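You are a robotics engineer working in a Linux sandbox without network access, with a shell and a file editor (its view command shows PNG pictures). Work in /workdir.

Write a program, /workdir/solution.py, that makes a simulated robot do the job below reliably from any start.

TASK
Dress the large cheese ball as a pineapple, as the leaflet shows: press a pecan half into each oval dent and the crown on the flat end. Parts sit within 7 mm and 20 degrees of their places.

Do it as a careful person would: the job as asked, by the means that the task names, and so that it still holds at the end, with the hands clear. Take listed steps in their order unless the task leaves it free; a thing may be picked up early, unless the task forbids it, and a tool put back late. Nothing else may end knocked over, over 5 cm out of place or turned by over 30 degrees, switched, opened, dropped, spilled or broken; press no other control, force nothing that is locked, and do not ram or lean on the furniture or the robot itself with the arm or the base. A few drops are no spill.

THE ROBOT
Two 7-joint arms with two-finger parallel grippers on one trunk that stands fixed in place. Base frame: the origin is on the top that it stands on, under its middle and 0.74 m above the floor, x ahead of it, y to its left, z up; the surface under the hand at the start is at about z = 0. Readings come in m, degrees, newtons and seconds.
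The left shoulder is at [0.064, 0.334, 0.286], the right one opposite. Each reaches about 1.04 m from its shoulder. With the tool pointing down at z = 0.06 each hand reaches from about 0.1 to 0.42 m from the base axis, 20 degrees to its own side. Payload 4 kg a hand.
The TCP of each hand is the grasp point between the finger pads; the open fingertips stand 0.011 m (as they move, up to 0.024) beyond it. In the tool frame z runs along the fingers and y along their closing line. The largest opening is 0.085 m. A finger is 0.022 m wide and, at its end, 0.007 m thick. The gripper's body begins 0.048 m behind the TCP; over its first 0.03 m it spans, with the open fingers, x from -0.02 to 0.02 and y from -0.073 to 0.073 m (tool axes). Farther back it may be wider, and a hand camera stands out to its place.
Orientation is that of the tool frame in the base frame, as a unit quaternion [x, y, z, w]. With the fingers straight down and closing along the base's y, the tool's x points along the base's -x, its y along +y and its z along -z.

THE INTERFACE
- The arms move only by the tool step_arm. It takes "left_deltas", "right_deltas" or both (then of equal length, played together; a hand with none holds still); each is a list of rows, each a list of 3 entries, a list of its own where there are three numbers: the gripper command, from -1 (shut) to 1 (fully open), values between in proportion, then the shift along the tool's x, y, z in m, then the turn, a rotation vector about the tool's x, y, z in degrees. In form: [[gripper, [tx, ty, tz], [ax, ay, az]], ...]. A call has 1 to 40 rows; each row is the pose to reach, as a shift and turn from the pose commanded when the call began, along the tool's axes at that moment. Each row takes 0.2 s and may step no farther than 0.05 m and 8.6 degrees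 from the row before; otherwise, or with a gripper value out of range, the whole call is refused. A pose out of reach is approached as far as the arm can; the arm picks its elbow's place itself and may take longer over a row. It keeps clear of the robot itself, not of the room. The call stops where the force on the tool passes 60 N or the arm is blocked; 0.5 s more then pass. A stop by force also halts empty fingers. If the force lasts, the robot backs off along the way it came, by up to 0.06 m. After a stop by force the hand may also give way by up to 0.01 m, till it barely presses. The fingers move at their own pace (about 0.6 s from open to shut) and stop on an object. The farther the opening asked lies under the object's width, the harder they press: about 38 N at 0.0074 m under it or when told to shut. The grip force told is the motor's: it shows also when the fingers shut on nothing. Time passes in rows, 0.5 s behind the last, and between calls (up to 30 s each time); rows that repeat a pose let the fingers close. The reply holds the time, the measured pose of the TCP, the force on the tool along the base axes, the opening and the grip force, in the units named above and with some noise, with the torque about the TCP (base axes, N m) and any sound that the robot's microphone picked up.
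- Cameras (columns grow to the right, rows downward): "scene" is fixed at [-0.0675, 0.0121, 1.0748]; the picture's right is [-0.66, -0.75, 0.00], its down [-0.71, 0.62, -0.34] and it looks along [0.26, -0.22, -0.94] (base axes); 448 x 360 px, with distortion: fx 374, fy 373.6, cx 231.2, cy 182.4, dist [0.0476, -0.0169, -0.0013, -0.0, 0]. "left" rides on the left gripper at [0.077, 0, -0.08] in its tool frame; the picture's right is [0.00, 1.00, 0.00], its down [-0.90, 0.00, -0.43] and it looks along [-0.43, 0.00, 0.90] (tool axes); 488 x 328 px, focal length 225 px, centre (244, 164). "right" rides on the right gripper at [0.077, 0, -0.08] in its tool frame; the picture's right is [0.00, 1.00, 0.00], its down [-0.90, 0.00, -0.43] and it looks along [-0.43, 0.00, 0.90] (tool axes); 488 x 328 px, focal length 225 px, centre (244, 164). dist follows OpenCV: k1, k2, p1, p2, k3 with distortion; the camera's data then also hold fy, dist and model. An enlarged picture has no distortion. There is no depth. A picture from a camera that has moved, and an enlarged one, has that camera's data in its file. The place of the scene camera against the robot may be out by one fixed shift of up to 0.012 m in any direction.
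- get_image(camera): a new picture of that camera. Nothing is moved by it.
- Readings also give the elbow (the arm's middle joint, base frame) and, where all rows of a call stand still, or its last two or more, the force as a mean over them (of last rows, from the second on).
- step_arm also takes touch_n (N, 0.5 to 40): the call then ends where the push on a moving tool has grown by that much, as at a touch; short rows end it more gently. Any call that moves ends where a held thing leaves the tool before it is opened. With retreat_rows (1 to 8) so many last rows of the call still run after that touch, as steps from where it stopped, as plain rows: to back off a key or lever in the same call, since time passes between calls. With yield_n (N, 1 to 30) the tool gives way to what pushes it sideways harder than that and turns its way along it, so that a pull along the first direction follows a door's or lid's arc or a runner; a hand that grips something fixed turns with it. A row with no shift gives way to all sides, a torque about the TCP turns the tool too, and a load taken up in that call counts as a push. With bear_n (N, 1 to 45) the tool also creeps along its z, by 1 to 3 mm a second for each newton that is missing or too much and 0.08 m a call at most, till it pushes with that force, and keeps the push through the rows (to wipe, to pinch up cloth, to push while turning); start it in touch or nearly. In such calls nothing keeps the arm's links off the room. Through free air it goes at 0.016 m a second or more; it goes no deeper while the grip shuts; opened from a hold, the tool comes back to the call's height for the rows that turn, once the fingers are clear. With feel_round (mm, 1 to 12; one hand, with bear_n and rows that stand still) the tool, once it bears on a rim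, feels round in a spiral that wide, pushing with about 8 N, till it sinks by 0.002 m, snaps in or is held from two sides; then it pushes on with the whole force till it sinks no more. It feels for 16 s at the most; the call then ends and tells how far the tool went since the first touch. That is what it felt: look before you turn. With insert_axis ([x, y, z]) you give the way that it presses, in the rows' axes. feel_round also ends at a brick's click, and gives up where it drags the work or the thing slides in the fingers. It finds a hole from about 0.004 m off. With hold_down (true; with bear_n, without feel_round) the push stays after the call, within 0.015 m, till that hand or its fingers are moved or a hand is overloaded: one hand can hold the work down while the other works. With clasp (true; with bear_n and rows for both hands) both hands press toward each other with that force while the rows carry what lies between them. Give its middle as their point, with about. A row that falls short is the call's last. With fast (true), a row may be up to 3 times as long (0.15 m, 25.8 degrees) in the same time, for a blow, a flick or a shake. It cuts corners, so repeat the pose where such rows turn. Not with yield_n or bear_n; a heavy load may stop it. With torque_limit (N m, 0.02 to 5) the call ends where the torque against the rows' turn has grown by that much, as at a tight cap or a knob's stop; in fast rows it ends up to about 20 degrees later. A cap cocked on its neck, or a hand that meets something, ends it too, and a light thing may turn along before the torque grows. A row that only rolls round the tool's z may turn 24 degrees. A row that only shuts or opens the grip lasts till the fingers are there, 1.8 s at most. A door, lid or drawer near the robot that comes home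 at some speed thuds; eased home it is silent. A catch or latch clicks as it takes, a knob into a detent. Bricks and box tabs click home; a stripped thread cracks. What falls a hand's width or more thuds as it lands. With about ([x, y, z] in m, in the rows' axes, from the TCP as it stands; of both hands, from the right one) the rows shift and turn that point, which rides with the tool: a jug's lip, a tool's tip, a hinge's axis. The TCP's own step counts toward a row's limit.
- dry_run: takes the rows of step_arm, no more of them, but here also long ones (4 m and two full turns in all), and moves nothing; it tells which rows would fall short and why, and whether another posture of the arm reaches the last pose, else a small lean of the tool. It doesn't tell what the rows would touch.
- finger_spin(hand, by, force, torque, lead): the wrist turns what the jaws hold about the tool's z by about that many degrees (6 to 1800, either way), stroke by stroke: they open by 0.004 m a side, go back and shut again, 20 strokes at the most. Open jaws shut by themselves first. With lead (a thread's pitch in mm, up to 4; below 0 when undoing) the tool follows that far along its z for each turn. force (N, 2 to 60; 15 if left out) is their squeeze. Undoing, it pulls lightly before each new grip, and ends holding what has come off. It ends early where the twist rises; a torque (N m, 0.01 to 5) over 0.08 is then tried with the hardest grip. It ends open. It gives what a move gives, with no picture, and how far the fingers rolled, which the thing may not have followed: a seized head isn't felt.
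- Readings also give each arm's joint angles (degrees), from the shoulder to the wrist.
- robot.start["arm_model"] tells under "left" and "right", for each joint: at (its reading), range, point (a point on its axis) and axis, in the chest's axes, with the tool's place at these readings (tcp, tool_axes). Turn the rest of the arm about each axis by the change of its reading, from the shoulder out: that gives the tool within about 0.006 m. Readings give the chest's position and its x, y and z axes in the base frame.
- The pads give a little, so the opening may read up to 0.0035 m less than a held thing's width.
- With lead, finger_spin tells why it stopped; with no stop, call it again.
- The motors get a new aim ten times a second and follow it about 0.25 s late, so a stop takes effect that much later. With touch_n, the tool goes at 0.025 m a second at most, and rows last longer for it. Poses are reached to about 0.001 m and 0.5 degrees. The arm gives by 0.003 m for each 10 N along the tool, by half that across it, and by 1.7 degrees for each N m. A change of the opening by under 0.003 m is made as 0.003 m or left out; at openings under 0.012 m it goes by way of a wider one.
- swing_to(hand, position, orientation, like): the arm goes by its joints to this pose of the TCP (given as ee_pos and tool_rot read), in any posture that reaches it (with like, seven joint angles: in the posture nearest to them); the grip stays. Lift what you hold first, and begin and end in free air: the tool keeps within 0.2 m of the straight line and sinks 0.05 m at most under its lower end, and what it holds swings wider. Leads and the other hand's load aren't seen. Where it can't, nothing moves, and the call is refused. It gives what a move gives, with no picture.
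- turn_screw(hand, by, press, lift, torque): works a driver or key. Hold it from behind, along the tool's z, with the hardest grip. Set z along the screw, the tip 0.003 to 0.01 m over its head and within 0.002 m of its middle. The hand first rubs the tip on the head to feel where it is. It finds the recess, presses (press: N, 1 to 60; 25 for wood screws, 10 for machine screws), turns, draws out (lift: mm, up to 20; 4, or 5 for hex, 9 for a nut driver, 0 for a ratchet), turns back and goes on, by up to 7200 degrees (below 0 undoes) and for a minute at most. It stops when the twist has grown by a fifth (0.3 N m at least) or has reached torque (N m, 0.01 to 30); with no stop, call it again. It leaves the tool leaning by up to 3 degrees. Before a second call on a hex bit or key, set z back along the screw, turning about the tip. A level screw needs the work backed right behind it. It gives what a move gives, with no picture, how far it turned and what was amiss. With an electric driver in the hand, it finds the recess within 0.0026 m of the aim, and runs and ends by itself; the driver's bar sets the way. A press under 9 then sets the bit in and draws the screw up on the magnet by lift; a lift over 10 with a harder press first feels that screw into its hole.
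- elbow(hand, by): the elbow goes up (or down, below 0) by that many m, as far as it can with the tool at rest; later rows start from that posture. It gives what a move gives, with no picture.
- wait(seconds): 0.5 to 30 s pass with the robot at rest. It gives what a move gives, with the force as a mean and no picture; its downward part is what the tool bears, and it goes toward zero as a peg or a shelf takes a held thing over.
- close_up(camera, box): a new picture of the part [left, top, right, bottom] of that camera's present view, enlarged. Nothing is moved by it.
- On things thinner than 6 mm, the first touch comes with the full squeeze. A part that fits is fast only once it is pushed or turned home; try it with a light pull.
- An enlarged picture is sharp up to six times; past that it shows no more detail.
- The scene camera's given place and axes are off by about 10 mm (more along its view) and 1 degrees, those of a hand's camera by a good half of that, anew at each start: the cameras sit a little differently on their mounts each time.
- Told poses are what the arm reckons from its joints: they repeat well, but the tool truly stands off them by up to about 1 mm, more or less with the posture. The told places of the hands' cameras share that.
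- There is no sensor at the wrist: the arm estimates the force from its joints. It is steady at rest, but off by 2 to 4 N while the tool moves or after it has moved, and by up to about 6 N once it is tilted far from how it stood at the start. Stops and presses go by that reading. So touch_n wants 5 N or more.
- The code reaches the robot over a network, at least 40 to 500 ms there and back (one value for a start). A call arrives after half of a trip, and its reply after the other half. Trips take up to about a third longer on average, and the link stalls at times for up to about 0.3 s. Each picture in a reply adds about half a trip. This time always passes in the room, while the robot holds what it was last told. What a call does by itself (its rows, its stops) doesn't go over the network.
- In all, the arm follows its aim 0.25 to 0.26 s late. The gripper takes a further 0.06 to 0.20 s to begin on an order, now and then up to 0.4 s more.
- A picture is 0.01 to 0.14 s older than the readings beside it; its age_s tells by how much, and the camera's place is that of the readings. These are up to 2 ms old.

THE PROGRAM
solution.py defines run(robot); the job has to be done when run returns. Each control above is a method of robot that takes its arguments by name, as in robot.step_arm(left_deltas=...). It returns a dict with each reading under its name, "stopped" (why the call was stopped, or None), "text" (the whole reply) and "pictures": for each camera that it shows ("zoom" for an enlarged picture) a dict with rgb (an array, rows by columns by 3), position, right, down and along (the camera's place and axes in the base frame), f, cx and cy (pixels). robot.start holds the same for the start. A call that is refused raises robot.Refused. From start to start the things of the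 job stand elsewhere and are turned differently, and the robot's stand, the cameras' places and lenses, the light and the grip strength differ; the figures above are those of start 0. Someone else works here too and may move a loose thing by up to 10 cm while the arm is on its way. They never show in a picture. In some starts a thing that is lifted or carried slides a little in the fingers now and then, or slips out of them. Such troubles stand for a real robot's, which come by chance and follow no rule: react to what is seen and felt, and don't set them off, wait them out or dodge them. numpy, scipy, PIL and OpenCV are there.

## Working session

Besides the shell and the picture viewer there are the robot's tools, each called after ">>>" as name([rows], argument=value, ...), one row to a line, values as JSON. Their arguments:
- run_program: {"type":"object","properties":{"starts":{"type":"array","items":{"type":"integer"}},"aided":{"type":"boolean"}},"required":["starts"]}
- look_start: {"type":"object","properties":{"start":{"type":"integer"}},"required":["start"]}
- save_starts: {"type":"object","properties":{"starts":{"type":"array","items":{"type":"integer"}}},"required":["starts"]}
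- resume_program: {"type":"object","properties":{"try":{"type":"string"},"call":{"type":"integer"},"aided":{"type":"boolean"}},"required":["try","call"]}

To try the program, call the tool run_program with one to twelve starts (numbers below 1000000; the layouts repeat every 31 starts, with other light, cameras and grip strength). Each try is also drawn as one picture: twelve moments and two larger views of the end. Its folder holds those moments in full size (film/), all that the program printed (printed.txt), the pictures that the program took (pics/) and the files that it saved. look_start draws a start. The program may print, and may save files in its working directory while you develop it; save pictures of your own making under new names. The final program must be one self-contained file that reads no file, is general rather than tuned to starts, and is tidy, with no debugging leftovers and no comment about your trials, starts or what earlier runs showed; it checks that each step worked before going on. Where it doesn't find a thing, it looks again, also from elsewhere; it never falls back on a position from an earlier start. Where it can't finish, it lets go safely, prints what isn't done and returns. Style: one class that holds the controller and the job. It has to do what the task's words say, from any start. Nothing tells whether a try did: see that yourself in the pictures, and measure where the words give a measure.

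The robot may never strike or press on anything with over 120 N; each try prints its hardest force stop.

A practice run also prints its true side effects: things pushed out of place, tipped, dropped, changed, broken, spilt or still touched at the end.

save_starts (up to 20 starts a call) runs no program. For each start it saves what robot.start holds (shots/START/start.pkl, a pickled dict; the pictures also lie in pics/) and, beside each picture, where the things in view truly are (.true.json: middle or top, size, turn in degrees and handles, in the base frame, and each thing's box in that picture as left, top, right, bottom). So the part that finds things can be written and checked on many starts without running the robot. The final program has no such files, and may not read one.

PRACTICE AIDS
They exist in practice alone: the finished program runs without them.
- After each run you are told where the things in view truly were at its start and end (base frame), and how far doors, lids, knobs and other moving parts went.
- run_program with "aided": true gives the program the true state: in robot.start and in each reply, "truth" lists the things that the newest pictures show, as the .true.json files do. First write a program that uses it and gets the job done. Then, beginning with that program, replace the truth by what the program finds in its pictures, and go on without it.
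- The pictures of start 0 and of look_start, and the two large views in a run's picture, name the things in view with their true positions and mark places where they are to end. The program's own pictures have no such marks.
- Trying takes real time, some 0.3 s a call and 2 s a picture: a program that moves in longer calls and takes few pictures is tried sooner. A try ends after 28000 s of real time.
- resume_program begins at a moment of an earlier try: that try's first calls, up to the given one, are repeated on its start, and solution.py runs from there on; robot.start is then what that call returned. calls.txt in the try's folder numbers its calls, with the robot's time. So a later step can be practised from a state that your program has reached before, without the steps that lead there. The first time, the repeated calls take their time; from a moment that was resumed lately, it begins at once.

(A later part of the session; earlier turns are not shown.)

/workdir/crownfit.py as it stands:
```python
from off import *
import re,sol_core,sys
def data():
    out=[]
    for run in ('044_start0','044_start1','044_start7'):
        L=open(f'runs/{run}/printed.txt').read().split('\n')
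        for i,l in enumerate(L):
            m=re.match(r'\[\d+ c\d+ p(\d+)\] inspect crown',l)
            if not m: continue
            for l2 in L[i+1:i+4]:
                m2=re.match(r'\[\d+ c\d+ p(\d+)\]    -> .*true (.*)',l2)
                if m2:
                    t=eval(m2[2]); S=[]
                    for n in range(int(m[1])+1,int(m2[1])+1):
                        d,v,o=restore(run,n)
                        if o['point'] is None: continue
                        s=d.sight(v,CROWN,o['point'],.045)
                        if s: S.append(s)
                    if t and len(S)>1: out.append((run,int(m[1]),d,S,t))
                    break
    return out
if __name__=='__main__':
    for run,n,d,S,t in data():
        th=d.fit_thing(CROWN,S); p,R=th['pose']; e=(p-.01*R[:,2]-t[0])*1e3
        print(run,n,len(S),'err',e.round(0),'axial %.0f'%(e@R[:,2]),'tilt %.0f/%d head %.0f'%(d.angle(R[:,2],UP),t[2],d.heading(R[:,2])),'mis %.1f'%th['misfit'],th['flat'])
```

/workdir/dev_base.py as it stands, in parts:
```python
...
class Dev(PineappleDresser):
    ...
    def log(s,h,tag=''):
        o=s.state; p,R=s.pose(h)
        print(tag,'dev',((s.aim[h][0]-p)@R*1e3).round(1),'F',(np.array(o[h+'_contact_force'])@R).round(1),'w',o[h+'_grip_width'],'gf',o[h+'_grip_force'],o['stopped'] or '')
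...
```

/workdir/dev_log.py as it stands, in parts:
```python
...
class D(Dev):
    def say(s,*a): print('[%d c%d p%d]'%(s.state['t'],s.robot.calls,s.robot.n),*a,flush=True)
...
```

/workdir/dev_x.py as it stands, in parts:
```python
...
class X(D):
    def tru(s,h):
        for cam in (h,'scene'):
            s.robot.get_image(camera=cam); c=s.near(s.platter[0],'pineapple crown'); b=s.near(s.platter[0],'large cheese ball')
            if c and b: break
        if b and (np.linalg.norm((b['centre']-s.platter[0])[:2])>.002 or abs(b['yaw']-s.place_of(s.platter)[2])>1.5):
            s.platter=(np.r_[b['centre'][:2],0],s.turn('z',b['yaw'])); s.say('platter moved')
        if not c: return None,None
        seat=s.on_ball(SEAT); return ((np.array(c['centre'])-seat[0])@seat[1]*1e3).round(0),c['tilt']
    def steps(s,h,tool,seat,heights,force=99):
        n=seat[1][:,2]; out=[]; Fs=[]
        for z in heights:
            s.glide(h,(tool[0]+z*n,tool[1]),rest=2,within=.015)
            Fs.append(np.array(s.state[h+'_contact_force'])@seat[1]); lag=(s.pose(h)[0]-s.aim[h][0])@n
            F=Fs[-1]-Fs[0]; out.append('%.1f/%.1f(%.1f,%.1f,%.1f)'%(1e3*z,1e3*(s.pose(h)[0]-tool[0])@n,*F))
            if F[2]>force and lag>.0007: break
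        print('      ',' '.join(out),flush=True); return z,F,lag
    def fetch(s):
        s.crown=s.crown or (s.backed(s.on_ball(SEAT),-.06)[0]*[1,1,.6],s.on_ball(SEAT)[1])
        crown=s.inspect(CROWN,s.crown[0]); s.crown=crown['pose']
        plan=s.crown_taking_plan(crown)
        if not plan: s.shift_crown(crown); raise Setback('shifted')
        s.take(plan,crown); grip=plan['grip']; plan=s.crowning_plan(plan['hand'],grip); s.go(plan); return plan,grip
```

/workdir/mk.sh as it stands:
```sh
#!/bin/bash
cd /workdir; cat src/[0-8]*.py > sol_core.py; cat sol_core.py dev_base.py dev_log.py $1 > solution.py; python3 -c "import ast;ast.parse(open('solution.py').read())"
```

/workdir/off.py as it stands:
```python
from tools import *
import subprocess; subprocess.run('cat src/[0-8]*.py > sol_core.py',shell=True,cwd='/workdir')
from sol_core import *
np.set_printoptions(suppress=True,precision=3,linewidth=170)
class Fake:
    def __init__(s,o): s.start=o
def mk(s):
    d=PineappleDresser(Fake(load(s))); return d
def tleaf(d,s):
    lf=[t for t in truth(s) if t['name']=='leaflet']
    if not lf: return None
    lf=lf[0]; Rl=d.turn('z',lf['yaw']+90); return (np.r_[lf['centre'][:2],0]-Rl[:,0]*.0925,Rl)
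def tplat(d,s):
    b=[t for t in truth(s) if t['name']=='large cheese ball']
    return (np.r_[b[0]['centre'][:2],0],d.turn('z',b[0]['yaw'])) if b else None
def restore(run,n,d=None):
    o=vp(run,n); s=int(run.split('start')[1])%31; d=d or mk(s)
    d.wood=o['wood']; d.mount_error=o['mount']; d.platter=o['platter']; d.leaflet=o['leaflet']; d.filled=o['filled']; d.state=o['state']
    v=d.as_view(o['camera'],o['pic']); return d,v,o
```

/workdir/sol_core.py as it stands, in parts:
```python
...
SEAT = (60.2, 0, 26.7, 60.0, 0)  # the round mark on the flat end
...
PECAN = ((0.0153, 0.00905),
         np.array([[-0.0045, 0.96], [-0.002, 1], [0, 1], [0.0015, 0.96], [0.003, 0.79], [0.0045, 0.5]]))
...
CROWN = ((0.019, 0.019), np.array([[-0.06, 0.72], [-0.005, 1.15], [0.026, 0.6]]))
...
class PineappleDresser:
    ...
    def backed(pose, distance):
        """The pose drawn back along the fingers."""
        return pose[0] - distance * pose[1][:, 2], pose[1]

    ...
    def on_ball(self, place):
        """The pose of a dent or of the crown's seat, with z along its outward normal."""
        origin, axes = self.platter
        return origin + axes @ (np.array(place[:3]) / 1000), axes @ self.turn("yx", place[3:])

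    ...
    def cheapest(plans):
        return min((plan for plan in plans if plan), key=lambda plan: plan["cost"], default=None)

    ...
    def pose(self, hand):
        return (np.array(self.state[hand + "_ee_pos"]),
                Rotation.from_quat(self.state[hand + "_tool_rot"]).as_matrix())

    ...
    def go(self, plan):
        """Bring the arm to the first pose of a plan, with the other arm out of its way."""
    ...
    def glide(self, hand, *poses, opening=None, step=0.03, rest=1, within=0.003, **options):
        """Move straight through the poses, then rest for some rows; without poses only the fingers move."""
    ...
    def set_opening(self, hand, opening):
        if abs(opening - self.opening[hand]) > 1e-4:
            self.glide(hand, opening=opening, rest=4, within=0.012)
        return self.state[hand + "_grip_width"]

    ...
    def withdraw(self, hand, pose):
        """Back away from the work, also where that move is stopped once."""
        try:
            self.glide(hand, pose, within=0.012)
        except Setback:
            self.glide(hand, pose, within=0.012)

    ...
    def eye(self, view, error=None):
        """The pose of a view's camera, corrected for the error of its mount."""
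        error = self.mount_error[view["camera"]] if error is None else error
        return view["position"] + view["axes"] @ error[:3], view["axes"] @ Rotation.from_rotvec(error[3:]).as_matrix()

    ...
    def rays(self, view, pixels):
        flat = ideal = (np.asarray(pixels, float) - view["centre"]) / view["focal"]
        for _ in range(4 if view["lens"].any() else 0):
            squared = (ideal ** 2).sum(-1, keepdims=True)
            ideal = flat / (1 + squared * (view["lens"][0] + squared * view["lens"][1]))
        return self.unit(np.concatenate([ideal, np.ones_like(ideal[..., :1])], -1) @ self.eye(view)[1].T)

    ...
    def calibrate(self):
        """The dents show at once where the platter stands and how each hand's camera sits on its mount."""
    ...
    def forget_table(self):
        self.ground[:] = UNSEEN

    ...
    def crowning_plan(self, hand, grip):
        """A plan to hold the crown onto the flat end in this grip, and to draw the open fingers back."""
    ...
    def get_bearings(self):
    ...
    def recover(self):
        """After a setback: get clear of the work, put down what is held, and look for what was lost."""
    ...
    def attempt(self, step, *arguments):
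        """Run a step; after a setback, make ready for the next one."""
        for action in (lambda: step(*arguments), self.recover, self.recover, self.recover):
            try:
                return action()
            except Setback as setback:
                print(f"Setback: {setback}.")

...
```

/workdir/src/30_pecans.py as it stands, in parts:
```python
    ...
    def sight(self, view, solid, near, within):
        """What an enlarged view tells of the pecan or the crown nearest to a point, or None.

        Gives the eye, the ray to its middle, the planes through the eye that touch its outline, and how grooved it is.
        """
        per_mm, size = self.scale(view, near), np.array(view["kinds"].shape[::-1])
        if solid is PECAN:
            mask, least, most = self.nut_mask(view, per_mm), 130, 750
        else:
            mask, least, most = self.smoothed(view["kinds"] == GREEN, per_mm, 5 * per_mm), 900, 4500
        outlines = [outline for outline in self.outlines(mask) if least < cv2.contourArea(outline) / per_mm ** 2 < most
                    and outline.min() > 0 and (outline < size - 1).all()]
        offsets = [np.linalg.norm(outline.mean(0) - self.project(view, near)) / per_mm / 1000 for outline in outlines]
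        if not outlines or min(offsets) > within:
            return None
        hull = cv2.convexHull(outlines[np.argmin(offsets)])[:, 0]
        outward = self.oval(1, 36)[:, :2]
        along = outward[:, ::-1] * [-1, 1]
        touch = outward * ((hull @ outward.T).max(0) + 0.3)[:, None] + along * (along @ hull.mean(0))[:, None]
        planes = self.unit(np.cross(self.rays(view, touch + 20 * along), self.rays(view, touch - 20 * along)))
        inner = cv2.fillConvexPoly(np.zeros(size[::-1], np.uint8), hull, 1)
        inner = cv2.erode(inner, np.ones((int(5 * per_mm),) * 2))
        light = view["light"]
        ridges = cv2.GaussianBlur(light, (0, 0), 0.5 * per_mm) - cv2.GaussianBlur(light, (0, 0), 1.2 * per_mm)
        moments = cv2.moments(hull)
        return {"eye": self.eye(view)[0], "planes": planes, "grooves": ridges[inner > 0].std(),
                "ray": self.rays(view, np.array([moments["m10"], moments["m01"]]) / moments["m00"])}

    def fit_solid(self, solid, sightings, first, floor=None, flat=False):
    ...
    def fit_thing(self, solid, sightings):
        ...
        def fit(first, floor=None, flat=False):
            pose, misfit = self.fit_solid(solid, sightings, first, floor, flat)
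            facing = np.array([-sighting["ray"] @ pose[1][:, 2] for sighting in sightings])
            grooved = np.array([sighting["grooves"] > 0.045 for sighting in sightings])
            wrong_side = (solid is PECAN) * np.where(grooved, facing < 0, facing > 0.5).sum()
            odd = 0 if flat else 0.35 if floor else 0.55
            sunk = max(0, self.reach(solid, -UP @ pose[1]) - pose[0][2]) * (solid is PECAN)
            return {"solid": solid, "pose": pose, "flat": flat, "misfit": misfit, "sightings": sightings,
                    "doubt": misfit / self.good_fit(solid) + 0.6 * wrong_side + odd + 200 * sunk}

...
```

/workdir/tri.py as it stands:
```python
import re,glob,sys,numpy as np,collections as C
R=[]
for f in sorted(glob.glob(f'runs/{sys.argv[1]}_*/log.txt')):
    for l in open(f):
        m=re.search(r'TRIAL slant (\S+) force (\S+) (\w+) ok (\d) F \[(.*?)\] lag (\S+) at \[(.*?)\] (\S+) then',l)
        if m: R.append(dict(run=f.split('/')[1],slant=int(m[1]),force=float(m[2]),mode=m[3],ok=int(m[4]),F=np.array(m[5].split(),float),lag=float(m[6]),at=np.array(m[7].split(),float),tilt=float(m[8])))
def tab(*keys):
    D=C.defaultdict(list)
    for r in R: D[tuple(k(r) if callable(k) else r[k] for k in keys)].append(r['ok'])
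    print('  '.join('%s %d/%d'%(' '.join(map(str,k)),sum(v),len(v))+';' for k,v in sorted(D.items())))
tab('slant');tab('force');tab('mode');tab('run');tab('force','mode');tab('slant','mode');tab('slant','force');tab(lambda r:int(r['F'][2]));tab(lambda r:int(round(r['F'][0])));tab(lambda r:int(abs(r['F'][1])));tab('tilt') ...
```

```bash
cd /workdir
cat > dev7.py <<'E'
def deep(sl): return .048-np.hypot(.027*np.sin(np.radians(sl)),.04*np.cos(np.radians(sl)))
def run(robot):
    so=sys.stdout; sys.stdout=open('log.txt','w')
    d=X(robot); d.keep=False; rng=np.random.default_rng(int(robot.start['left_ee_pos'][0]*1e4)); res=[]
    try:
        d.get_bearings(); d.calibrate(); on=False; bad=0; count=0
        while d.state['t']<1000 and bad<8:
          try:
            if not on:
                plan,grip=d.fetch(); h=plan['hand']; seat=d.on_ball(SEAT); n=seat[1][:,2]; tool=seat[0]+.0605*n,plan['poses'][2][1]
                d.glide(h,(tool[0]+.012*n,tool[1])); pos,tilt=d.tru(h); bad=0; z0=.012-(pos[2]-48.5)/1e3
                z,F,lag=d.steps(h,tool,seat,z0+np.r_[.004,np.arange(.002,-.0061,-.001)],7); at=d.tru(h)
                d.glide(h,(tool[0]+(z-.003)*n,tool[1]),opening=.07,step=.001,rest=1,within=.015)
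                d.held=None; t=d.tru(h); on=t[0] is not None and abs(t[1]-at[1])<3 and np.abs(t[0]-at[0]).max()<3
                d.crown=(tool[0],seat[1]); d.withdraw(h,d.backed(tool,.07)); d.say('plain',on); count=0
                continue
            seat=d.on_ball(SEAT); n=seat[1][:,2]
            if count%3==0:
                d.glide(h,(d.aim[h][0]+.03*n*(count>0)-.04*(count>0)*d.aim[h][1][:,2],d.aim[h][1]),opening=.078)
                for slant in rng.permutation([0,15,30,45,60]):
                    new=d.cheapest(d.crowning_plan(h,dict(slant=slant,roll=r)) for r in (0,180))
                    far=new and d.plan(h,[d.backed(new['poses'][2],.075)],.078)
                    if far: break
                if not far:
                    keep,d.crown=d.crown,None
                    for slant in rng.permutation([0,15,30,45,60]):
                        new=d.cheapest(d.crowning_plan(h,dict(slant=slant,roll=r)) for r in (0,180))
                        far=new and d.plan(h,[d.backed(new['poses'][2],.075)],.078)
                        if far: break
                    d.crown=keep
                d.go(far); R=new['poses'][2][1]
            count+=1
            pos,tilt=d.tru(h)
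            off=seat[1]@np.r_[pos[:2],0]/1e3
            tool=seat[0]+off+.0595*n+deep(slant)*R[:,2],R
            d.glide(h,(tool[0]+.008*n,R)); z,F,lag=d.steps(h,tool,seat,np.r_[.005,np.arange(.003,-.0081,-.001)],2.5)
            d.set_opening(h,.045); d.held={'hand':h,'grip':grip,'solid':CROWN}; d.crown=None; d.log(h,'regrip')
            tool=d.pose(h)[0],R
            d.glide(h,(tool[0]+.012*n,R)); pos,tilt=d.tru(h)
            tool=tool[0]-seat[1]@np.r_[pos[:2]+rng.normal(0,1,2),0]/1e3,R
            force=rng.choice([4,7]); mode=rng.choice(['plain','more'])
            d.glide(h,(tool[0]+.007*n,R))
            z,F,lag=d.steps(h,tool,seat,np.r_[.004,np.arange(.002,-.0081,-.001)],force); at=d.tru(h)
            d.set_opening(h,.07); d.held=None; mid=d.tru(h); d.log(h,'opened')
            if mode=='more': d.glide(h,(tool[0]+(z-.001)*n,R),rest=2,within=.015)
            d.glide(h,(tool[0]+.01*n,R),step=.003,within=.015)
            t=d.tru(h); on=t[0] is not None and abs(t[1]-60)<6 and np.abs(t[0]-at[0]).max()<5
            d.say('TRIAL slant',slant,'force',force,mode,'ok',int(on),'F',F.round(1),'lag %.1f'%(1e3*lag),'at',*at,'then',*t,'mid',*mid); res.append(int(on))
            d.crown=(seat[0]+.06*n,seat[1])
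            if not on: d.withdraw(h,d.backed(tool,.08))
          except Setback as e:
            print('Setback',e); on=False; bad+=1
            try: d.recover()
            except Setback as e: print('Setback in recover',e)
            if d.crown is None or bad>2: d.crown=None; d.forget_table(); d.attempt(d.find_crown)
    except Exception: traceback.print_exc(file=sys.stdout); traceback.print_exc(file=so)
    sys.stdout.flush(); sys.stdout=so; print(res)
E
python3 - <<'E'
p='/workdir/src/30_pecans.py'; s=open(p).read()
s=s.replace('''            wrong_side = (solid is PECAN) * np.where(grooved, facing < 0, facing > 0.5).sum()
            odd = 0 if flat else 0.35 if floor else 0.55
''','''            if solid is PECAN:
                wrong_side = np.where(grooved, facing < 0, facing > 0.5).sum()
            else:
                wrong_side = sum(sighting["stem"] @ pose[1][:, 2] > 0.005 for sighting in sightings)
            flat = flat and abs(pose[1][:, 2] @ floor[1][:, 2]) > 0.98
            odd = 0 if flat else 0.35 if floor else 0.55
''')
s=s.replace('''        moments = cv2.moments(hull)
        return {"eye": self.eye(view)[0], "planes": planes, "grooves": ridges[inner > 0].std(),
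                "ray": self.rays(view, np.array([moments["m10"], moments["m01"]]) / moments["m00"])}
''','''        middle = np.argwhere(inner)[:, ::-1].mean(0)
        yellow = np.argwhere((inner > 0) & (view["red"] > -0.32) & (view["blue"] < -0.2) & (light > 3.4))[:, ::-1]
        stem = view["axes"][:, :2] @ (yellow - middle).sum(0) / max(len(yellow), 150 * per_mm ** 2) / per_mm / 1000
        return {"eye": self.eye(view)[0], "ray": self.rays(view, middle), "planes": planes,
                "grooves": ridges[inner > 0].std(), "stem": stem}
''')
s=s.replace('''Gives the eye, the ray to its middle, the planes through the eye that touch its outline, and how grooved it is.
''','''Gives the eye, the ray to its middle, the planes through the eye that touch its outline, how grooved it is,
        and how far to which side of its middle a yellowish stem shows.
''')
open(p,'w').write(s)
E
sed -i "s/'mis %.1f'%th\['misfit'\],th\['flat'\])/'mis %.1f'%th['misfit'],th['flat'],[round(1e3*s['stem']@R[:,2]) for s in S])/" crownfit.py; python3 crownfit.py; ./mk.sh "dev_x.py dev7.py"
```

```text
044_start0 179 2 err [ 2. -1.  1.] axial 1 tilt 1/0 head 63 mis 1.9 True [-12, -8]
044_start0 352 2 err [ 1. -3.  0.] axial 0 tilt 1/0 head 134 mis 1.7 True [-6, -8]
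044_start0 799 2 err [ 1. -1. -0.] axial -0 tilt 0/0 head -21 mis 1.8 True [0, -25]
044_start0 3411 3 err [ 2. -1. -1.] axial -1 tilt 0/0 head 69 mis 1.8 True [0, -21, -22]
044_start0 3417 2 err [ 2. -1. -0.] axial -0 tilt 0/0 head -165 mis 2.1 True [0, -23]
044_start0 3422 2 err [ 1. -1. -0.] axial -0 tilt 0/0 head -31 mis 2.1 True [-8, -9]
044_start0 3426 3 err [ 0. -1.  1.] axial 1 tilt 97/97 head -100 mis 1.7 False [-26, -4, -29]
044_start0 3433 3 err [ 1. -2.  0.] axial 1 tilt 96/97 head -99 mis 1.8 False [-29, -25, -29]
044_start0 3440 3 err [ 1. -1.  1.] axial 1 tilt 95/97 head -99 mis 1.9 False [-29, -25, -29]
044_start0 3447 3 err [ 1. -1. -0.] axial 1 tilt 96/97 head -99 mis 1.9 False [-29, -25, -29]
044_start0 3451 3 err [ 1.  0. -1.] axial -0 tilt 98/97 head -99 mis 2.2 False [-24, -14, -31]
044_start0 3458 3 err [ 0. -3. -0.] axial 2 tilt 98/97 head -99 mis 1.6 False [-29, -3, -17]
044_start0 3463 3 err [ 1.  0. -2.] axial -0 tilt 92/91 head -100 mis 2.0 False [-26, -24, -31]
044_start1 1626 2 err [ 1. -1.  1.] axial 1 tilt 2/0 head -55 mis 1.3 True [-6, -6]
044_start1 1630 2 err [ 0. -1. -1.] axial 1 tilt 92/91 head -91 mis 2.0 False [-25, -28]
044_start1 1634 2 err [-0.  1. -3.] axial -1 tilt 80/79 head -92 mis 1.3 False [-18, -27]
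044_start1 1637 3 err [-0.  1. -3.] axial -1 tilt 80/79 head -92 mis 1.3 False [-29, -20, -26]
044_start1 1642 3 err [ 1.  2. -1.] axial -2 tilt 94/93 head -91 mis 1.9 False [-28, -12, -24]
044_start1 1649 3 err [ 1.  2. -1.] axial -2 tilt 94/93 head -92 mis 2.0 False [-27, -12, -24]
044_start1 1654 2 err [-0. -1.  0.] axial 1 tilt 93/92 head -91 mis 1.8 False [-25, -28]
044_start1 1658 2 err [ 0. -0. -3.] axial -0 tilt 81/79 head -91 mis 1.4 False [-18, -27]
044_start1 1661 3 err [ 0.  1. -3.] axial -1 tilt 81/79 head -91 mis 1.5 False [-29, -21, -25]
044_start1 1666 3 err [ 2.  2. -2.] axial -2 tilt 77/79 head -90 mis 2.5 False [-29, -1, -21]
044_start7 2326 2 err [0. 0. 0.] axial 0 tilt 0/0 head -98 mis 1.6 True [0, -22]
044_start7 2330 3 err [ 0. -1.  1.] axial 2 tilt 61/60 head -92 mis 2.0 False [-8, -24, -30]
```

>>> run_program(starts=[0,1,5,7,9], aided=true)

```text
start 0: the program ran to its end; ended at 1036 s after 783 calls; force stops 0; side effects: none; picture: runs/050_start0/film.png
truly, at the start (base frame, m): large cheese ball middle [0.361, -0.223, 0.029], turned -92.0 degrees; pecan half middle [0.399, -0.002, 0.005], turned -148.0 degrees; pecan half middle [0.337, -0.458, 0.013], turned 23.0 degrees; pecan half middle [0.371, 0.065, 0.009], turned -85.0 degrees; pecan half middle [0.166, -0.213, 0.005], turned -157.0 degrees; pecan half middle [0.448, 0.013, 0.005], turned 107.0 degrees; pecan half middle [0.503, -0.594, 0.005], turned -155.0 degrees; pecan half middle [0.415, 0.065, 0.005], turned 32.0 degrees; pecan half middle [0.504, -0.276, 0.005], turned -28.0 degrees; pecan half middle [0.359, 0.248, 0.005], turned 56.0 degrees; pecan half middle [0.5, -0.023, 0.005], turned 40.0 degrees; pecan half middle [0.188, -0.01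, 0.005], turned 31.0 degrees; pecan half middle [0.37, -0.524, 0.013], turned -26.0 degrees; pineapple crown middle [0.498, -0.497, 0.05], turned 180.0 degrees; pecan board middle [0.344, -0.548, 0.004], turned -99.0 degrees; leaflet middle [0.636, -0.21, 0.133], turned -90.0 degrees
truly, at the end (base frame, m): large cheese ball middle [0.358, -0.219, 0.029], turned -94.0 degrees; pecan half middle [0.399, -0.002, 0.005], turned -148.0 degrees; pecan half middle [0.337, -0.458, 0.013], turned 23.0 degrees; pecan half middle [0.371, 0.065, 0.009], turned -85.0 degrees; pecan half middle [0.166, -0.213, 0.005], turned -157.0 degrees; pecan half middle [0.448, 0.013, 0.005], turned 107.0 degrees; pecan half middle [0.503, -0.594, 0.005], turned -155.0 degrees; pecan half middle [0.415, 0.065, 0.005], turned 32.0 degrees; pecan half middle [0.504, -0.276, 0.005], turned -28.0 degrees; pecan half middle [0.359, 0.248, 0.005], turned 56.0 degrees; pecan half middle [0.5, -0.023, 0.005], turned 40.0 degrees; pecan half middle [0.188, -0.536, 0.005], turned -35.0 degrees; pecan half middle [0.188, -0.01, 0.005], turned 31.0 degrees; pecan half middle [0.37, -0.524, 0.013], turned -26.0 degrees; pineapple crown middle [0.35, -0.342, 0.036], turned 71.0 degrees; pecan board middle [0.344, -0.548, 0.004], turned -99.0 degrees
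[0, 0, 0, 0, 0, 0, 0, 1, 1, 0]

start 1: the program ran to its end; ended at 1005 s after 697 calls; force stops 0; side effects: none; picture: runs/050_start1/film.png
truly, at the start (base frame, m): large cheese ball middle [0.375, -0.21, 0.029], turned -90.0 degrees; pecan half middle [0.158, -0.129, 0.005], turned 64.0 degrees; pecan half middle [0.193, -0.576, 0.005], turned 174.0 degrees; pecan half middle [0.495, 0.14, 0.005], turned 52.0 degrees; pecan half middle [0.572, -0.474, 0.005], turned -88.0 degrees; pecan half middle [0.213, -0.121, 0.005], turned -14.0 degrees; pecan half middle [0.309, -0.706, 0.005], turned -74.0 degrees; pecan half middle [0.261, 0.075, 0.013], turned 71.0 degrees; pecan half middle [0.188, -0.253, 0.005], turned -95.0 degrees; pecan half middle [0.322, 0.073, 0.013], turned 143.0 degrees; pecan half middle [0.499, -0.104, 0.005], turned 82.0 degrees; pecan half middle [0.468, -0.607, 0.005], turned -30.0 degrees; pecan half middle [0.428, 0.24, 0.005], turned -180.0 degrees; pecan half middle [0.356, -0.555, 0.013], turned -49.0 degrees; pineapple crown middle [0.473, -0.508, 0.05], turned -117.0 degrees; leaflet middle [0.624, -0.215, 0.133], turned -91.0 degrees
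truly, at the end (base frame, m): large cheese ball middle [0.375, -0.202, 0.029], turned -90.0 degrees; pecan half middle [0.158, -0.129, 0.005], turned 64.0 degrees; pecan half middle [0.193, -0.576, 0.005], turned 174.0 degrees; pecan half middle [0.495, 0.14, 0.005], turned 52.0 degrees; pecan half middle [0.572, -0.474, 0.005], turned -88.0 degrees; pecan half middle [0.213, -0.121, 0.005], turned -14.0 degrees; pecan half middle [0.309, -0.706, 0.005], turned -74.0 degrees; pecan half middle [0.261, 0.075, 0.013], turned 71.0 degrees; pecan half middle [0.188, -0.253, 0.005], turned -95.0 degrees; pecan half middle [0.322, 0.073, 0.013], turned 143.0 degrees; pecan half middle [0.178, -0.369, 0.005], turned 1.0 degrees; pecan half middle [0.499, -0.104, 0.005], turned 82.0 degrees; pecan half middle [0.468, -0.607, 0.005], turned -30.0 degrees; pecan half middle [0.428, 0.24, 0.005], turned -180.0 degrees; pecan half middle [0.356, -0.555, 0.013], turned -49.0 degrees; pineapple crown middle [0.376, -0.317, 0.032], turned -143.0 degrees
[0, 0, 1, 0, 1, 1, 0, 0, 0, 1, 0]

start 5: the program ran to its end; ended at 1016 s after 757 calls; force stops 0; side effects: none; picture: runs/050_start5/film.png
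truly, at the start (base frame, m): large cheese ball middle [0.191, 0.047, 0.029], turned -88.0 degrees; pecan half middle [0.397, 0.115, 0.005], turned 16.0 degrees; pecan half middle [0.275, -0.314, 0.013], turned 171.0 degrees; pecan half middle [0.317, 0.323, 0.013], turned -179.0 degrees; pecan half middle [0.315, -0.233, 0.009], turned 11.0 degrees; pecan half middle [0.27, 0.48, 0.013], turned 152.0 degrees; pecan half middle [0.374, -0.342, 0.005], turned 9.0 degrees; pecan half middle [0.398, 0.067, 0.005], turned -23.0 degrees; pecan half middle [0.357, -0.045, 0.005], turned -118.0 degrees; pecan half middle [0.233, 0.443, 0.013], turned 178.0 degrees; pecan half middle [0.395, -0.11, 0.005], turned 6.0 degrees; pecan half middle [0.348, 0.18, 0.005], turned -99.0 degrees; pecan half middle [0.174, -0.291, 0.013], turned 14.0 degrees; pecan half middle [0.315, 0.438, 0.013], turned 1.0 degrees; pecan half middle [0.382, -0.226, 0.005], turned 88.0 degrees; pineapple crown middle [0.265, -0.459, 0.05], turned 65.0 degrees
truly, at the end (base frame, m): large cheese ball middle [0.189, 0.055, 0.029], turned -91.0 degrees; pecan half middle [0.397, 0.115, 0.005], turned 16.0 degrees; pecan half middle [0.275, -0.314, 0.013], turned 171.0 degrees; pecan half middle [0.315, -0.233, 0.009], turned 11.0 degrees; pecan half middle [0.374, -0.342, 0.005], turned 9.0 degrees; pecan half middle [0.398, 0.067, 0.005], turned -23.0 degrees; pecan half middle [0.357, -0.045, 0.005], turned -118.0 degrees; pecan half middle [0.395, -0.11, 0.005], turned 6.0 degrees; pecan half middle [0.174, -0.291, 0.013], turned 14.0 degrees; pecan half middle [0.382, -0.226, 0.005], turned 88.0 degrees; pineapple crown middle [0.19, -0.064, 0.035], turned 178.0 degrees; pecan board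 middle [0.225, -0.271, 0.004], turned -89.0 degrees; leaflet middle [0.578, -0.001, 0.133], turned -88.0 degrees
[0, 0, 0, 0, 0, 0, 0]

start 7: the program ran to its end; ended at 1027 s after 745 calls; force stops 0; side effects: none; picture: runs/050_start7/film.png
truly, at the start (base frame, m): large cheese ball middle [0.349, -0.163, 0.029], turned -92.0 degrees; pecan half middle [0.276, 0.054, 0.005], turned -166.0 degrees; pecan half middle [0.305, -0.439, 0.013], turned 132.0 degrees; pecan half middle [0.216, 0.265, 0.011], turned 68.0 degrees; pecan half middle [0.115, -0.519, 0.005], turned 35.0 degrees; pecan half middle [0.375, 0.169, 0.005], turned -169.0 degrees; pecan half middle [0.202, -0.298, 0.005], turned -137.0 degrees; pecan half middle [0.122, -0.088, 0.005], turned 76.0 degrees; pecan half middle [0.224, -0.565, 0.013], turned -7.0 degrees; pecan half middle [0.436, 0.052, 0.005], turned 96.0 degrees; pecan half middle [0.342, -0.532, 0.013], turned -66.0 degrees; pecan half middle [0.229, 0.18, 0.013], turned 70.0 degrees; pecan half middle [0.243, -0.638, 0.005], turned 17.0 degrees; pecan half middle [0.271, 0.253, 0.013], turned 171.0 degrees; pecan half middle [0.426, -0.458, 0.005], turned 149.0 degrees; pineapple crown middle [0.446, -0.564, 0.05], turned -98.0 degrees
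truly, at the end (base frame, m): large cheese ball middle [0.353, -0.148, 0.029], turned -88.0 degrees; pecan half middle [0.276, 0.054, 0.005], turned -166.0 degrees; pecan half middle [0.216, 0.265, 0.011], turned 68.0 degrees; pecan half middle [0.115, -0.519, 0.005], turned 35.0 degrees; pecan half middle [0.375, 0.169, 0.005], turned -169.0 degrees; pecan half middle [0.202, -0.298, 0.005], turned -137.0 degrees; pecan half middle [0.122, -0.088, 0.005], turned 76.0 degrees; pecan half middle [0.224, -0.565, 0.013], turned -7.0 degrees; pecan half middle [0.436, 0.052, 0.005], turned 96.0 degrees; pecan half middle [0.229, 0.18, 0.013], turned 70.0 degrees; pecan half middle [0.243, -0.638, 0.005], turned 17.0 degrees; pecan half middle [0.271, 0.253, 0.013], turned 171.0 degrees; pecan half middle [0.426, -0.458, 0.005], turned 149.0 degrees; pineapple crown middle [0.354, -0.25, 0.051], turned -111.0 degrees; pecan board middle [0.29, -0.48, 0.004], turned -90.0 degrees; leaflet middle [0.586, -0.045, 0.133], turned -92.0 degrees
[0, 1, 1, 0, 1, 0, 1, 1, 1, 1, 1, 1, 1, 1, 1, 1, 1, 1]

start 9: the program ran to its end; ended at 1024 s after 773 calls; force stops 0; side effects: none; picture: runs/050_start9/film.png
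truly, at the start (base frame, m): large cheese ball middle [0.275, -0.21, 0.029], turned -90.0 degrees; pecan half middle [0.113, -0.148, 0.005], turned 123.0 degrees; pecan half middle [0.058, -0.533, 0.005], turned -80.0 degrees; pecan half middle [0.119, -0.202, 0.005], turned 125.0 degrees; pecan half middle [0.258, -0.618, 0.011], turned -137.0 degrees; pecan half middle [0.344, 0.048, 0.005], turned 76.0 degrees; pecan half middle [0.132, -0.577, 0.005], turned 143.0 degrees; pecan half middle [0.079, 0.191, 0.005], turned -92.0 degrees; pecan half middle [-0.02, -0.307, 0.005], turned -64.0 degrees; pecan half middle [0.051, -0.152, 0.005], turned 89.0 degrees; pecan half middle [0.289, -0.681, 0.005], turned 25.0 degrees; pecan half middle [0.249, 0.06, 0.013], turned -146.0 degrees; pecan half middle [0.047, -0.205, 0.005], turned 161.0 degrees; pecan half middle [0.462, 0.037, 0.005], turned 8.0 degrees; pecan half middle [0.184, -0.452, 0.013], turned 79.0 degrees; pineapple crown middle [0.391, -0.575, 0.05], turned 20.0 degrees
truly, at the end (base frame, m): large cheese ball middle [0.28, -0.201, 0.029], turned -87.0 degrees; pecan half middle [0.113, -0.148, 0.005], turned 123.0 degrees; pecan half middle [0.058, -0.533, 0.005], turned -80.0 degrees; pecan half middle [0.119, -0.202, 0.005], turned 125.0 degrees; pecan half middle [0.258, -0.618, 0.011], turned -137.0 degrees; pecan half middle [0.344, 0.048, 0.005], turned 76.0 degrees; pecan half middle [0.132, -0.577, 0.005], turned 143.0 degrees; pecan half middle [0.079, 0.191, 0.005], turned -92.0 degrees; pecan half middle [-0.02, -0.307, 0.005], turned -64.0 degrees; pecan half middle [0.051, -0.152, 0.005], turned 89.0 degrees; pecan half middle [0.289, -0.681, 0.005], turned 25.0 degrees;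 pecan half middle [0.249, 0.06, 0.013], turned -146.0 degrees; pecan half middle [0.047, -0.205, 0.005], turned 161.0 degrees; pecan half middle [0.462, 0.037, 0.005], turned 8.0 degrees; pecan half middle [0.184, -0.452, 0.013], turned 79.0 degrees; pineapple crown middle [0.285, -0.303, 0.05], turned 20.0 degrees
[0, 0, 1, 1, 1, 0, 0, 0, 1, 1, 1, 0, 0]
```

```bash
cd /workdir && python3 tri.py 050; grep -h TRIAL runs/050*/log.txt | cut -d']' -f2- | sed 's/ TRIAL slant//; s/  */ /g' | sort -k1,1n -k6,6 | cut -c1-150; cat runs/050*/log.txt | grep -E "Setback|plain (True|False)" | sed 's/.*\] //' | sort | uniq -c
```

```text
0 8/10;  15 15/20;  30 4/17;  45 0/9;  60 0/3;
4.0 10/26;  7.0 17/33;
more 12/32;  plain 15/27;
050_start0 2/10;  050_start1 4/11;  050_start5 0/7;  050_start7 15/18;  050_start9 6/13;
4.0 more 4/16;  4.0 plain 6/10;  7.0 more 8/16;  7.0 plain 9/17;
0 more 5/6;  0 plain 3/4;  15 more 6/9;  15 plain 9/11;  30 more 1/11;  30 plain 3/6;  45 more 0/4;  45 plain 0/5;  60 more 0/2;  60 plain 0/1;
0 4.0 5/6;  0 7.0 3/4;  15 4.0 4/8;  15 7.0 11/12;  30 4.0 1/7;  30 7.0 3/10;  45 4.0 0/4;  45 7.0 0/5;  60 4.0 0/1;  60 7.0 0/2;
0 0/4;  1 0/1;  4 3/12;  5 2/5;  6 2/2;  7 7/12;  8 6/11;  9 7/11;  10 0/1;
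-4 1/2;  -3 2/6;  -2 2/7;  -1 7/15;  0 9/18;  1 5/6;  2 1/3;  3 0/2;
0 11/26;  1 9/22;  2 6/10;  3 1/1;
58.0 0/1;  60.0 27/53;  79.0 0/4;  89.0 0/1;
-3 0/1;  -2 2/6;  -1 5/9;  0 6/11;  1 8/12;  2 6/13;  3 0/2;  22 0/1;  23 0/3;  24 0/1;
47 5/15;  48 20/33;  49 2/6;  50 0/1;  51 0/3;  55 0/1;
 0 force 4 more ok 0 F [-2.9 -0.6 7.3] lag 3.3 at [ 2. 1. 48.] 60 then [ 7. 0. 48.] 60 mid [ 7. 0. 48.] 60
 0 force 7 plain ok 0 F [-1.5 -1.5 10. ] lag 4.9 at [-1. -0. 47.] 60 then [ 7. -1. 50.] 61 mid [ 7. -1. 50.] 61
 0 force 4 more ok 1 F [ 0.2 -1.4 6.5] lag 3.0 at [-1. 1. 48.] 60 then [-1. 1. 48.] 60 mid [-1. 1. 48.] 60
 0 force 4 more ok 1 F [ 1.5 -0.5 5.1] lag 2.0 at [-1. 0. 48.] 60 then [-1. 0. 48.] 60 mid [-1. 0. 48.] 60
 0 force 4 plain ok 1 F [-0.5 -0.4 6.3] lag 1.9 at [ 1. 2. 48.] 60 then [ 1. 2. 48.] 60 mid [ 1. 2. 48.] 60
 0 force 4 plain ok 1 F [-1.2 -2. 5.6] lag 2.7 at [-0. -1. 48.] 60 then [-0. -1. 48.] 60 mid [-0. -1. 48.] 60
 0 force 4 plain ok 1 F [-1.3 -1. 4.9] lag 1.9 at [ 1. 0. 48.] 60 then [ 1. 0. 48.] 60 mid [ 1. 0. 48.] 60
 0 force 7 more ok 1 F [-1.3 -0.8 9.5] lag 3.9 at [ 0. 2. 47.] 60 then [-1. 2. 48.] 60 mid [-1. 2. 48.] 60
 0 force 7 more ok 1 F [-1.6 0.6 9.6] lag 4.3 at [ 2. -1. 48.] 60 then [ 2. -1. 47.] 60 mid [ 2. -1. 48.] 60
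 0 force 7 more ok 1 F [-3.8 0.1 7.8] lag 3.1 at [ 2. -1. 47.] 60 then [ 1. -1. 46.] 60 mid [ 2. -1. 47.] 60
 15 force 4 more ok 0 F [-0.2 -2.1 5.4] lag 2.0 at [ 3. 0. 49.] 60 then [ 24. -11. 61.] 94 mid [ 3. 0. 49.] 60
 15 force 4 more ok 0 F [-0.3 -0.8 7.1] lag 2.1 at [ 2. -0. 47.] 60 then [24. 7. 60.] 97 mid [24. 7. 60.] 97
 15 force 4 more ok 0 F [-1.2 2. 4.3] lag 1.3 at [-3. -0. 48.] 60 then [22. -0. 49.] 78 mid [22. -0. 49.] 78
 15 force 4 plain ok 0 F [-0.9 -1. 5.7] lag 1.5 at [-2. -0. 47.] 60 then [24. -2. 60.] 99 mid [24. -2. 60.] 99
 15 force 7 plain ok 0 F [-0.9 0.7 0.1] lag -0.4 at [ 23. -10. 51.] 79 then [ 23. -10. 51.] 79 mid [ 23. -10. 51.] 79
 15 force 4 more ok 1 F [-0.2 -1.8 7.3] lag 1.9 at [ 2. -1. 47.] 60 then [ 2. -1. 47.] 60 mid [ 2. -1. 47.] 60
 15 force 4 more ok 1 F [-0.7 -1.1 9. ] lag 2.3 at [ 1. -0. 48.] 60 then [ 1. -0. 48.] 60 mid [ 1. -0. 48.] 60
 15 force 4 plain ok 1 F [-0.3 -0.8 7.2] lag 2.0 at [-0. -1. 48.] 60 then [-0. -1. 48.] 60 mid [-0. -1. 48.] 60
 15 force 4 plain ok 1 F [-2. 2.8 4.6] lag 1.1 at [ 1. -3. 48.] 60 then [ 1. -3. 48.] 60 mid [ 1. -3. 48.] 60
 15 force 7 more ok 1 F [ 0.1 -1.3 9. ] lag 3.0 at [ 2. -1. 48.] 60 then [ 2. -1. 47.] 60 mid [ 2. -1. 48.] 60
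 15 force 7 more ok 1 F [-0.1 -1.4 9.3] lag 3.1 at [ 1. -2. 47.] 60 then [ 1. -2. 47.] 60 mid [ 1. -2. 47.] 60
 15 force 7 more ok 1 F [-0.2 -0.4 8.4] lag 3.7 at [-1. -1. 49.] 60 then [-1. -1. 49.] 60 mid [-1. -1. 49.] 60
 15 force 7 more ok 1 F [-0.4 -0.2 8.5] lag 1.6 at [-0. 0. 48.] 60 then [-0. 0. 48.] 60 mid [-0. 0. 48.] 60
 15 force 7 plain ok 1 F [ 0.1 -3.8 8.2] lag 3.0 at [ 1. 0. 48.] 60 then [ 1. 0. 48.] 60 mid [ 1. 0. 48.] 60
 15 force 7 plain ok 1 F [ 0.7 -2.2 8.9] lag 2.0 at [ 0. 0. 49.] 60 then [ 0. 0. 49.] 60 mid [ 0. 0. 49.] 60
 15 force 7 plain ok 1 F [ 0.8 -1.9 7.4] lag 2.7 at [ 2. -0. 47.] 60 then [ 2. -1. 47.] 60 mid [ 2. -1. 47.] 60
 15 force 7 plain ok 1 F [ 0.8 -2.2 7.3] lag 3.1 at [-1. 1. 48.] 60 then [-1. 2. 48.] 60 mid [-1. 2. 48.] 60
 15 force 7 plain ok 1 F [ 1. -0.4 9.2] lag 3.4 at [-2. -2. 48.] 60 then [-2. -2. 48.] 60 mid [-2. -2. 48.] 60
 15 force 7 plain ok 1 F [ 1.3 -2.2 7.7] lag 2.9 at [-2. 3. 48.] 60 then [-2. 3. 48.] 60 mid [-2. 3. 48.] 60
 15 force 7 plain ok 1 F [-2.9 -2.2 9.9] lag 3.2 at [-1. 0. 48.] 60 then [-1. 0. 48.] 60 mid [-1. 0. 48.] 60
 30 force 4 more ok 0 F [ 0.2 -1. 4.1] lag 2.0 at [-2. -3. 48.] 60 then [23. -2. 58.] 98 mid [23. -2. 58.] 98
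 30 force 4 more ok 0 F [ 2.5 -2. 4.6] lag 1.0 at [ 2. 3. 48.] 60 then [23. 4. 56.] 91 mid [ 2. 3. 48.] 60
 30 force 4 more ok 0 F [-1.2 -1.2 4.6] lag 1.8 at [-1. 1. 48.] 60 then [ 23. -30. 50.] 79 mid [-1. 1. 48.] 60
 30 force 4 more ok 0 F [0.5 0.1 1.1] lag -0.2 at [22. 2. 55.] 89 then [22. 2. 55.] 89 mid [22. 2. 55.] 89
 30 force 4 more ok 0 F [1.5 1.1 4.6] lag 2.2 at [-1. 1. 48.] 60 then [22. -0. 57.] 96 mid [-0. 1. 48.] 60
 30 force 4 plain ok 0 F [2.6 0.6 4.4] lag 1.9 at [ 2. 0. 48.] 60 then [23. 3. 51.] 78 mid [23. 3. 51.] 78
 30 force 7 more ok 0 F [ 0.4 -2. 7.6] lag 1.8 at [ 0. 0. 49.] 60 then [25. 3. 53.] 78 mid [23. 4. 57.] 92
 30 force 7 more ok 0 F [ 0.6 -1.1 8.7] lag 4.0 at [ 1. 0. 49.] 60 then [23. 1. 50.] 79 mid [ 1. 0. 49.] 60
 30 force 7 more ok 0 F [-0.5 0.5 9.4] lag 4.1 at [-0. 1. 48.] 60 then [23. -0. 50.] 78 mid [23. -0. 50.] 78
 30 force 7 more ok 0 F [-1.1 -1.4 8.1] lag 3.9 at [ 1. -0. 48.] 60 then [21. -0. 56.] 93 mid [ 1. -0. 48.] 60
 30 force 7 more ok 0 F [-3.6 -0. 8.2] lag 2.9 at [ 3. -0. 48.] 60 then [ 23. -23. 50.] 79 mid [ 3. -0. 48.] 60
 30 force 7 plain ok 0 F [-0.3 -0.8 9.1] lag 3.8 at [ 2. -0. 47.] 60 then [22. -7. 49.] 79 mid [ 2. -1. 47.] 60
 30 force 7 plain ok 0 F [-1.8 -1.3 9.1] lag 3.5 at [-2. 0. 49.] 58 then [-1. 5. 48.] 60 mid [-1. 5. 48.] 60
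 30 force 4 plain ok 1 F [-1. 0.7 4.5] lag 2.0 at [ 2. -1. 48.] 60 then [ 2. -1. 48.] 60 mid [ 2. -1. 48.] 60
 30 force 7 more ok 1 F [-0.8 -1.4 7.2] lag 1.8 at [ 1. 1. 48.] 60 then [ 1. 1. 48.] 60 mid [ 1. 1. 48.] 60
 30 force 7 plain ok 1 F [-0.6 -0.3 8.7] lag 4.0 at [ 1. 1. 48.] 60 then [ 1. 1. 48.] 60 mid [ 1. 1. 48.] 60
 30 force 7 plain ok 1 F [-2.7 -1.8 8. ] lag 2.9 at [-0. -1. 48.] 60 then [-0. -1. 48.] 60 mid [-0. -1. 48.] 60
 45 force 4 more ok 0 F [-2. -0.8 4.9] lag 2.1 at [ 0. 0. 47.] 60 then [22. 0. 49.] 78 mid [22. 0. 49.] 78
 45 force 4 more ok 0 F [-2.8 0. 4.8] lag 2.0 at [ 1. 1. 48.] 60 then [23. 1. 51.] 79 mid [ 1. 1. 48.] 60
 45 force 4 plain ok 0 F [-0.1 0.3 7.2] lag 2.8 at [ 1. -0. 48.] 60 then [23. -7. 59.] 96 mid [ 1. -0. 48.] 60
 45 force 4 plain ok 0 F [-2.7 -1.1 4.4] lag 2.4 at [ 2. 1. 47.] 60 then [23. 0. 57.] 91 mid [23. 0. 57.] 91
 45 force 7 more ok 0 F [-0.7 1.6 -0.5] lag 0.6 at [23. 0. 50.] 79 then [23. 0. 50.] 79 mid [23. 0. 50.] 79
 45 force 7 more ok 0 F [-2.2 1.2 9. ] lag 2.5 at [ 2. -0. 47.] 60 then [21. -2. 50.] 79 mid [ 2. -0. 47.] 60
 45 force 7 plain ok 0 F [ 0.5 0.7 -0.2] lag 1.2 at [23. 1. 51.] 79 then [23. 1. 51.] 79 mid [23. 1. 51.] 79
 45 force 7 plain ok 0 F [-0.6 -1.6 -0.5] lag -0.1 at [ 24. -38. 51.] 79 then [ 24. -38. 51.] 79 mid [ 24. -38. 51.] 79
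 45 force 7 plain ok 0 F [-1.5 0.9 8.3] lag 5.8 at [-1. -1. 47.] 60 then [22. -1. 57.] 93 mid [-1. -1. 47.] 60
 60 force 4 more ok 0 F [2.9 0.2 5.2] lag 3.9 at [ 0. 0. 47.] 60 then [22. -0. 54.] 91 mid [ 0. 0. 47.] 60
 60 force 7 more ok 0 F [-1.4 1.1 7.5] lag 3.1 at [-2. 0. 48.] 60 then [23. -4. 58.] 98 mid [23. -1. 58.] 98
 60 force 7 plain ok 0 F [-2.8 0.7 8.1] lag 1.9 at [ 0. 0. 47.] 60 then [ 22. -19. 57.] 95 mid [ 22. -19. 57.] 95
      1 Setback it is not under the hand
      2 Setback it is not where it was seen
      3 Setback no grip fits the crown
     23 plain False
     34 plain True
```

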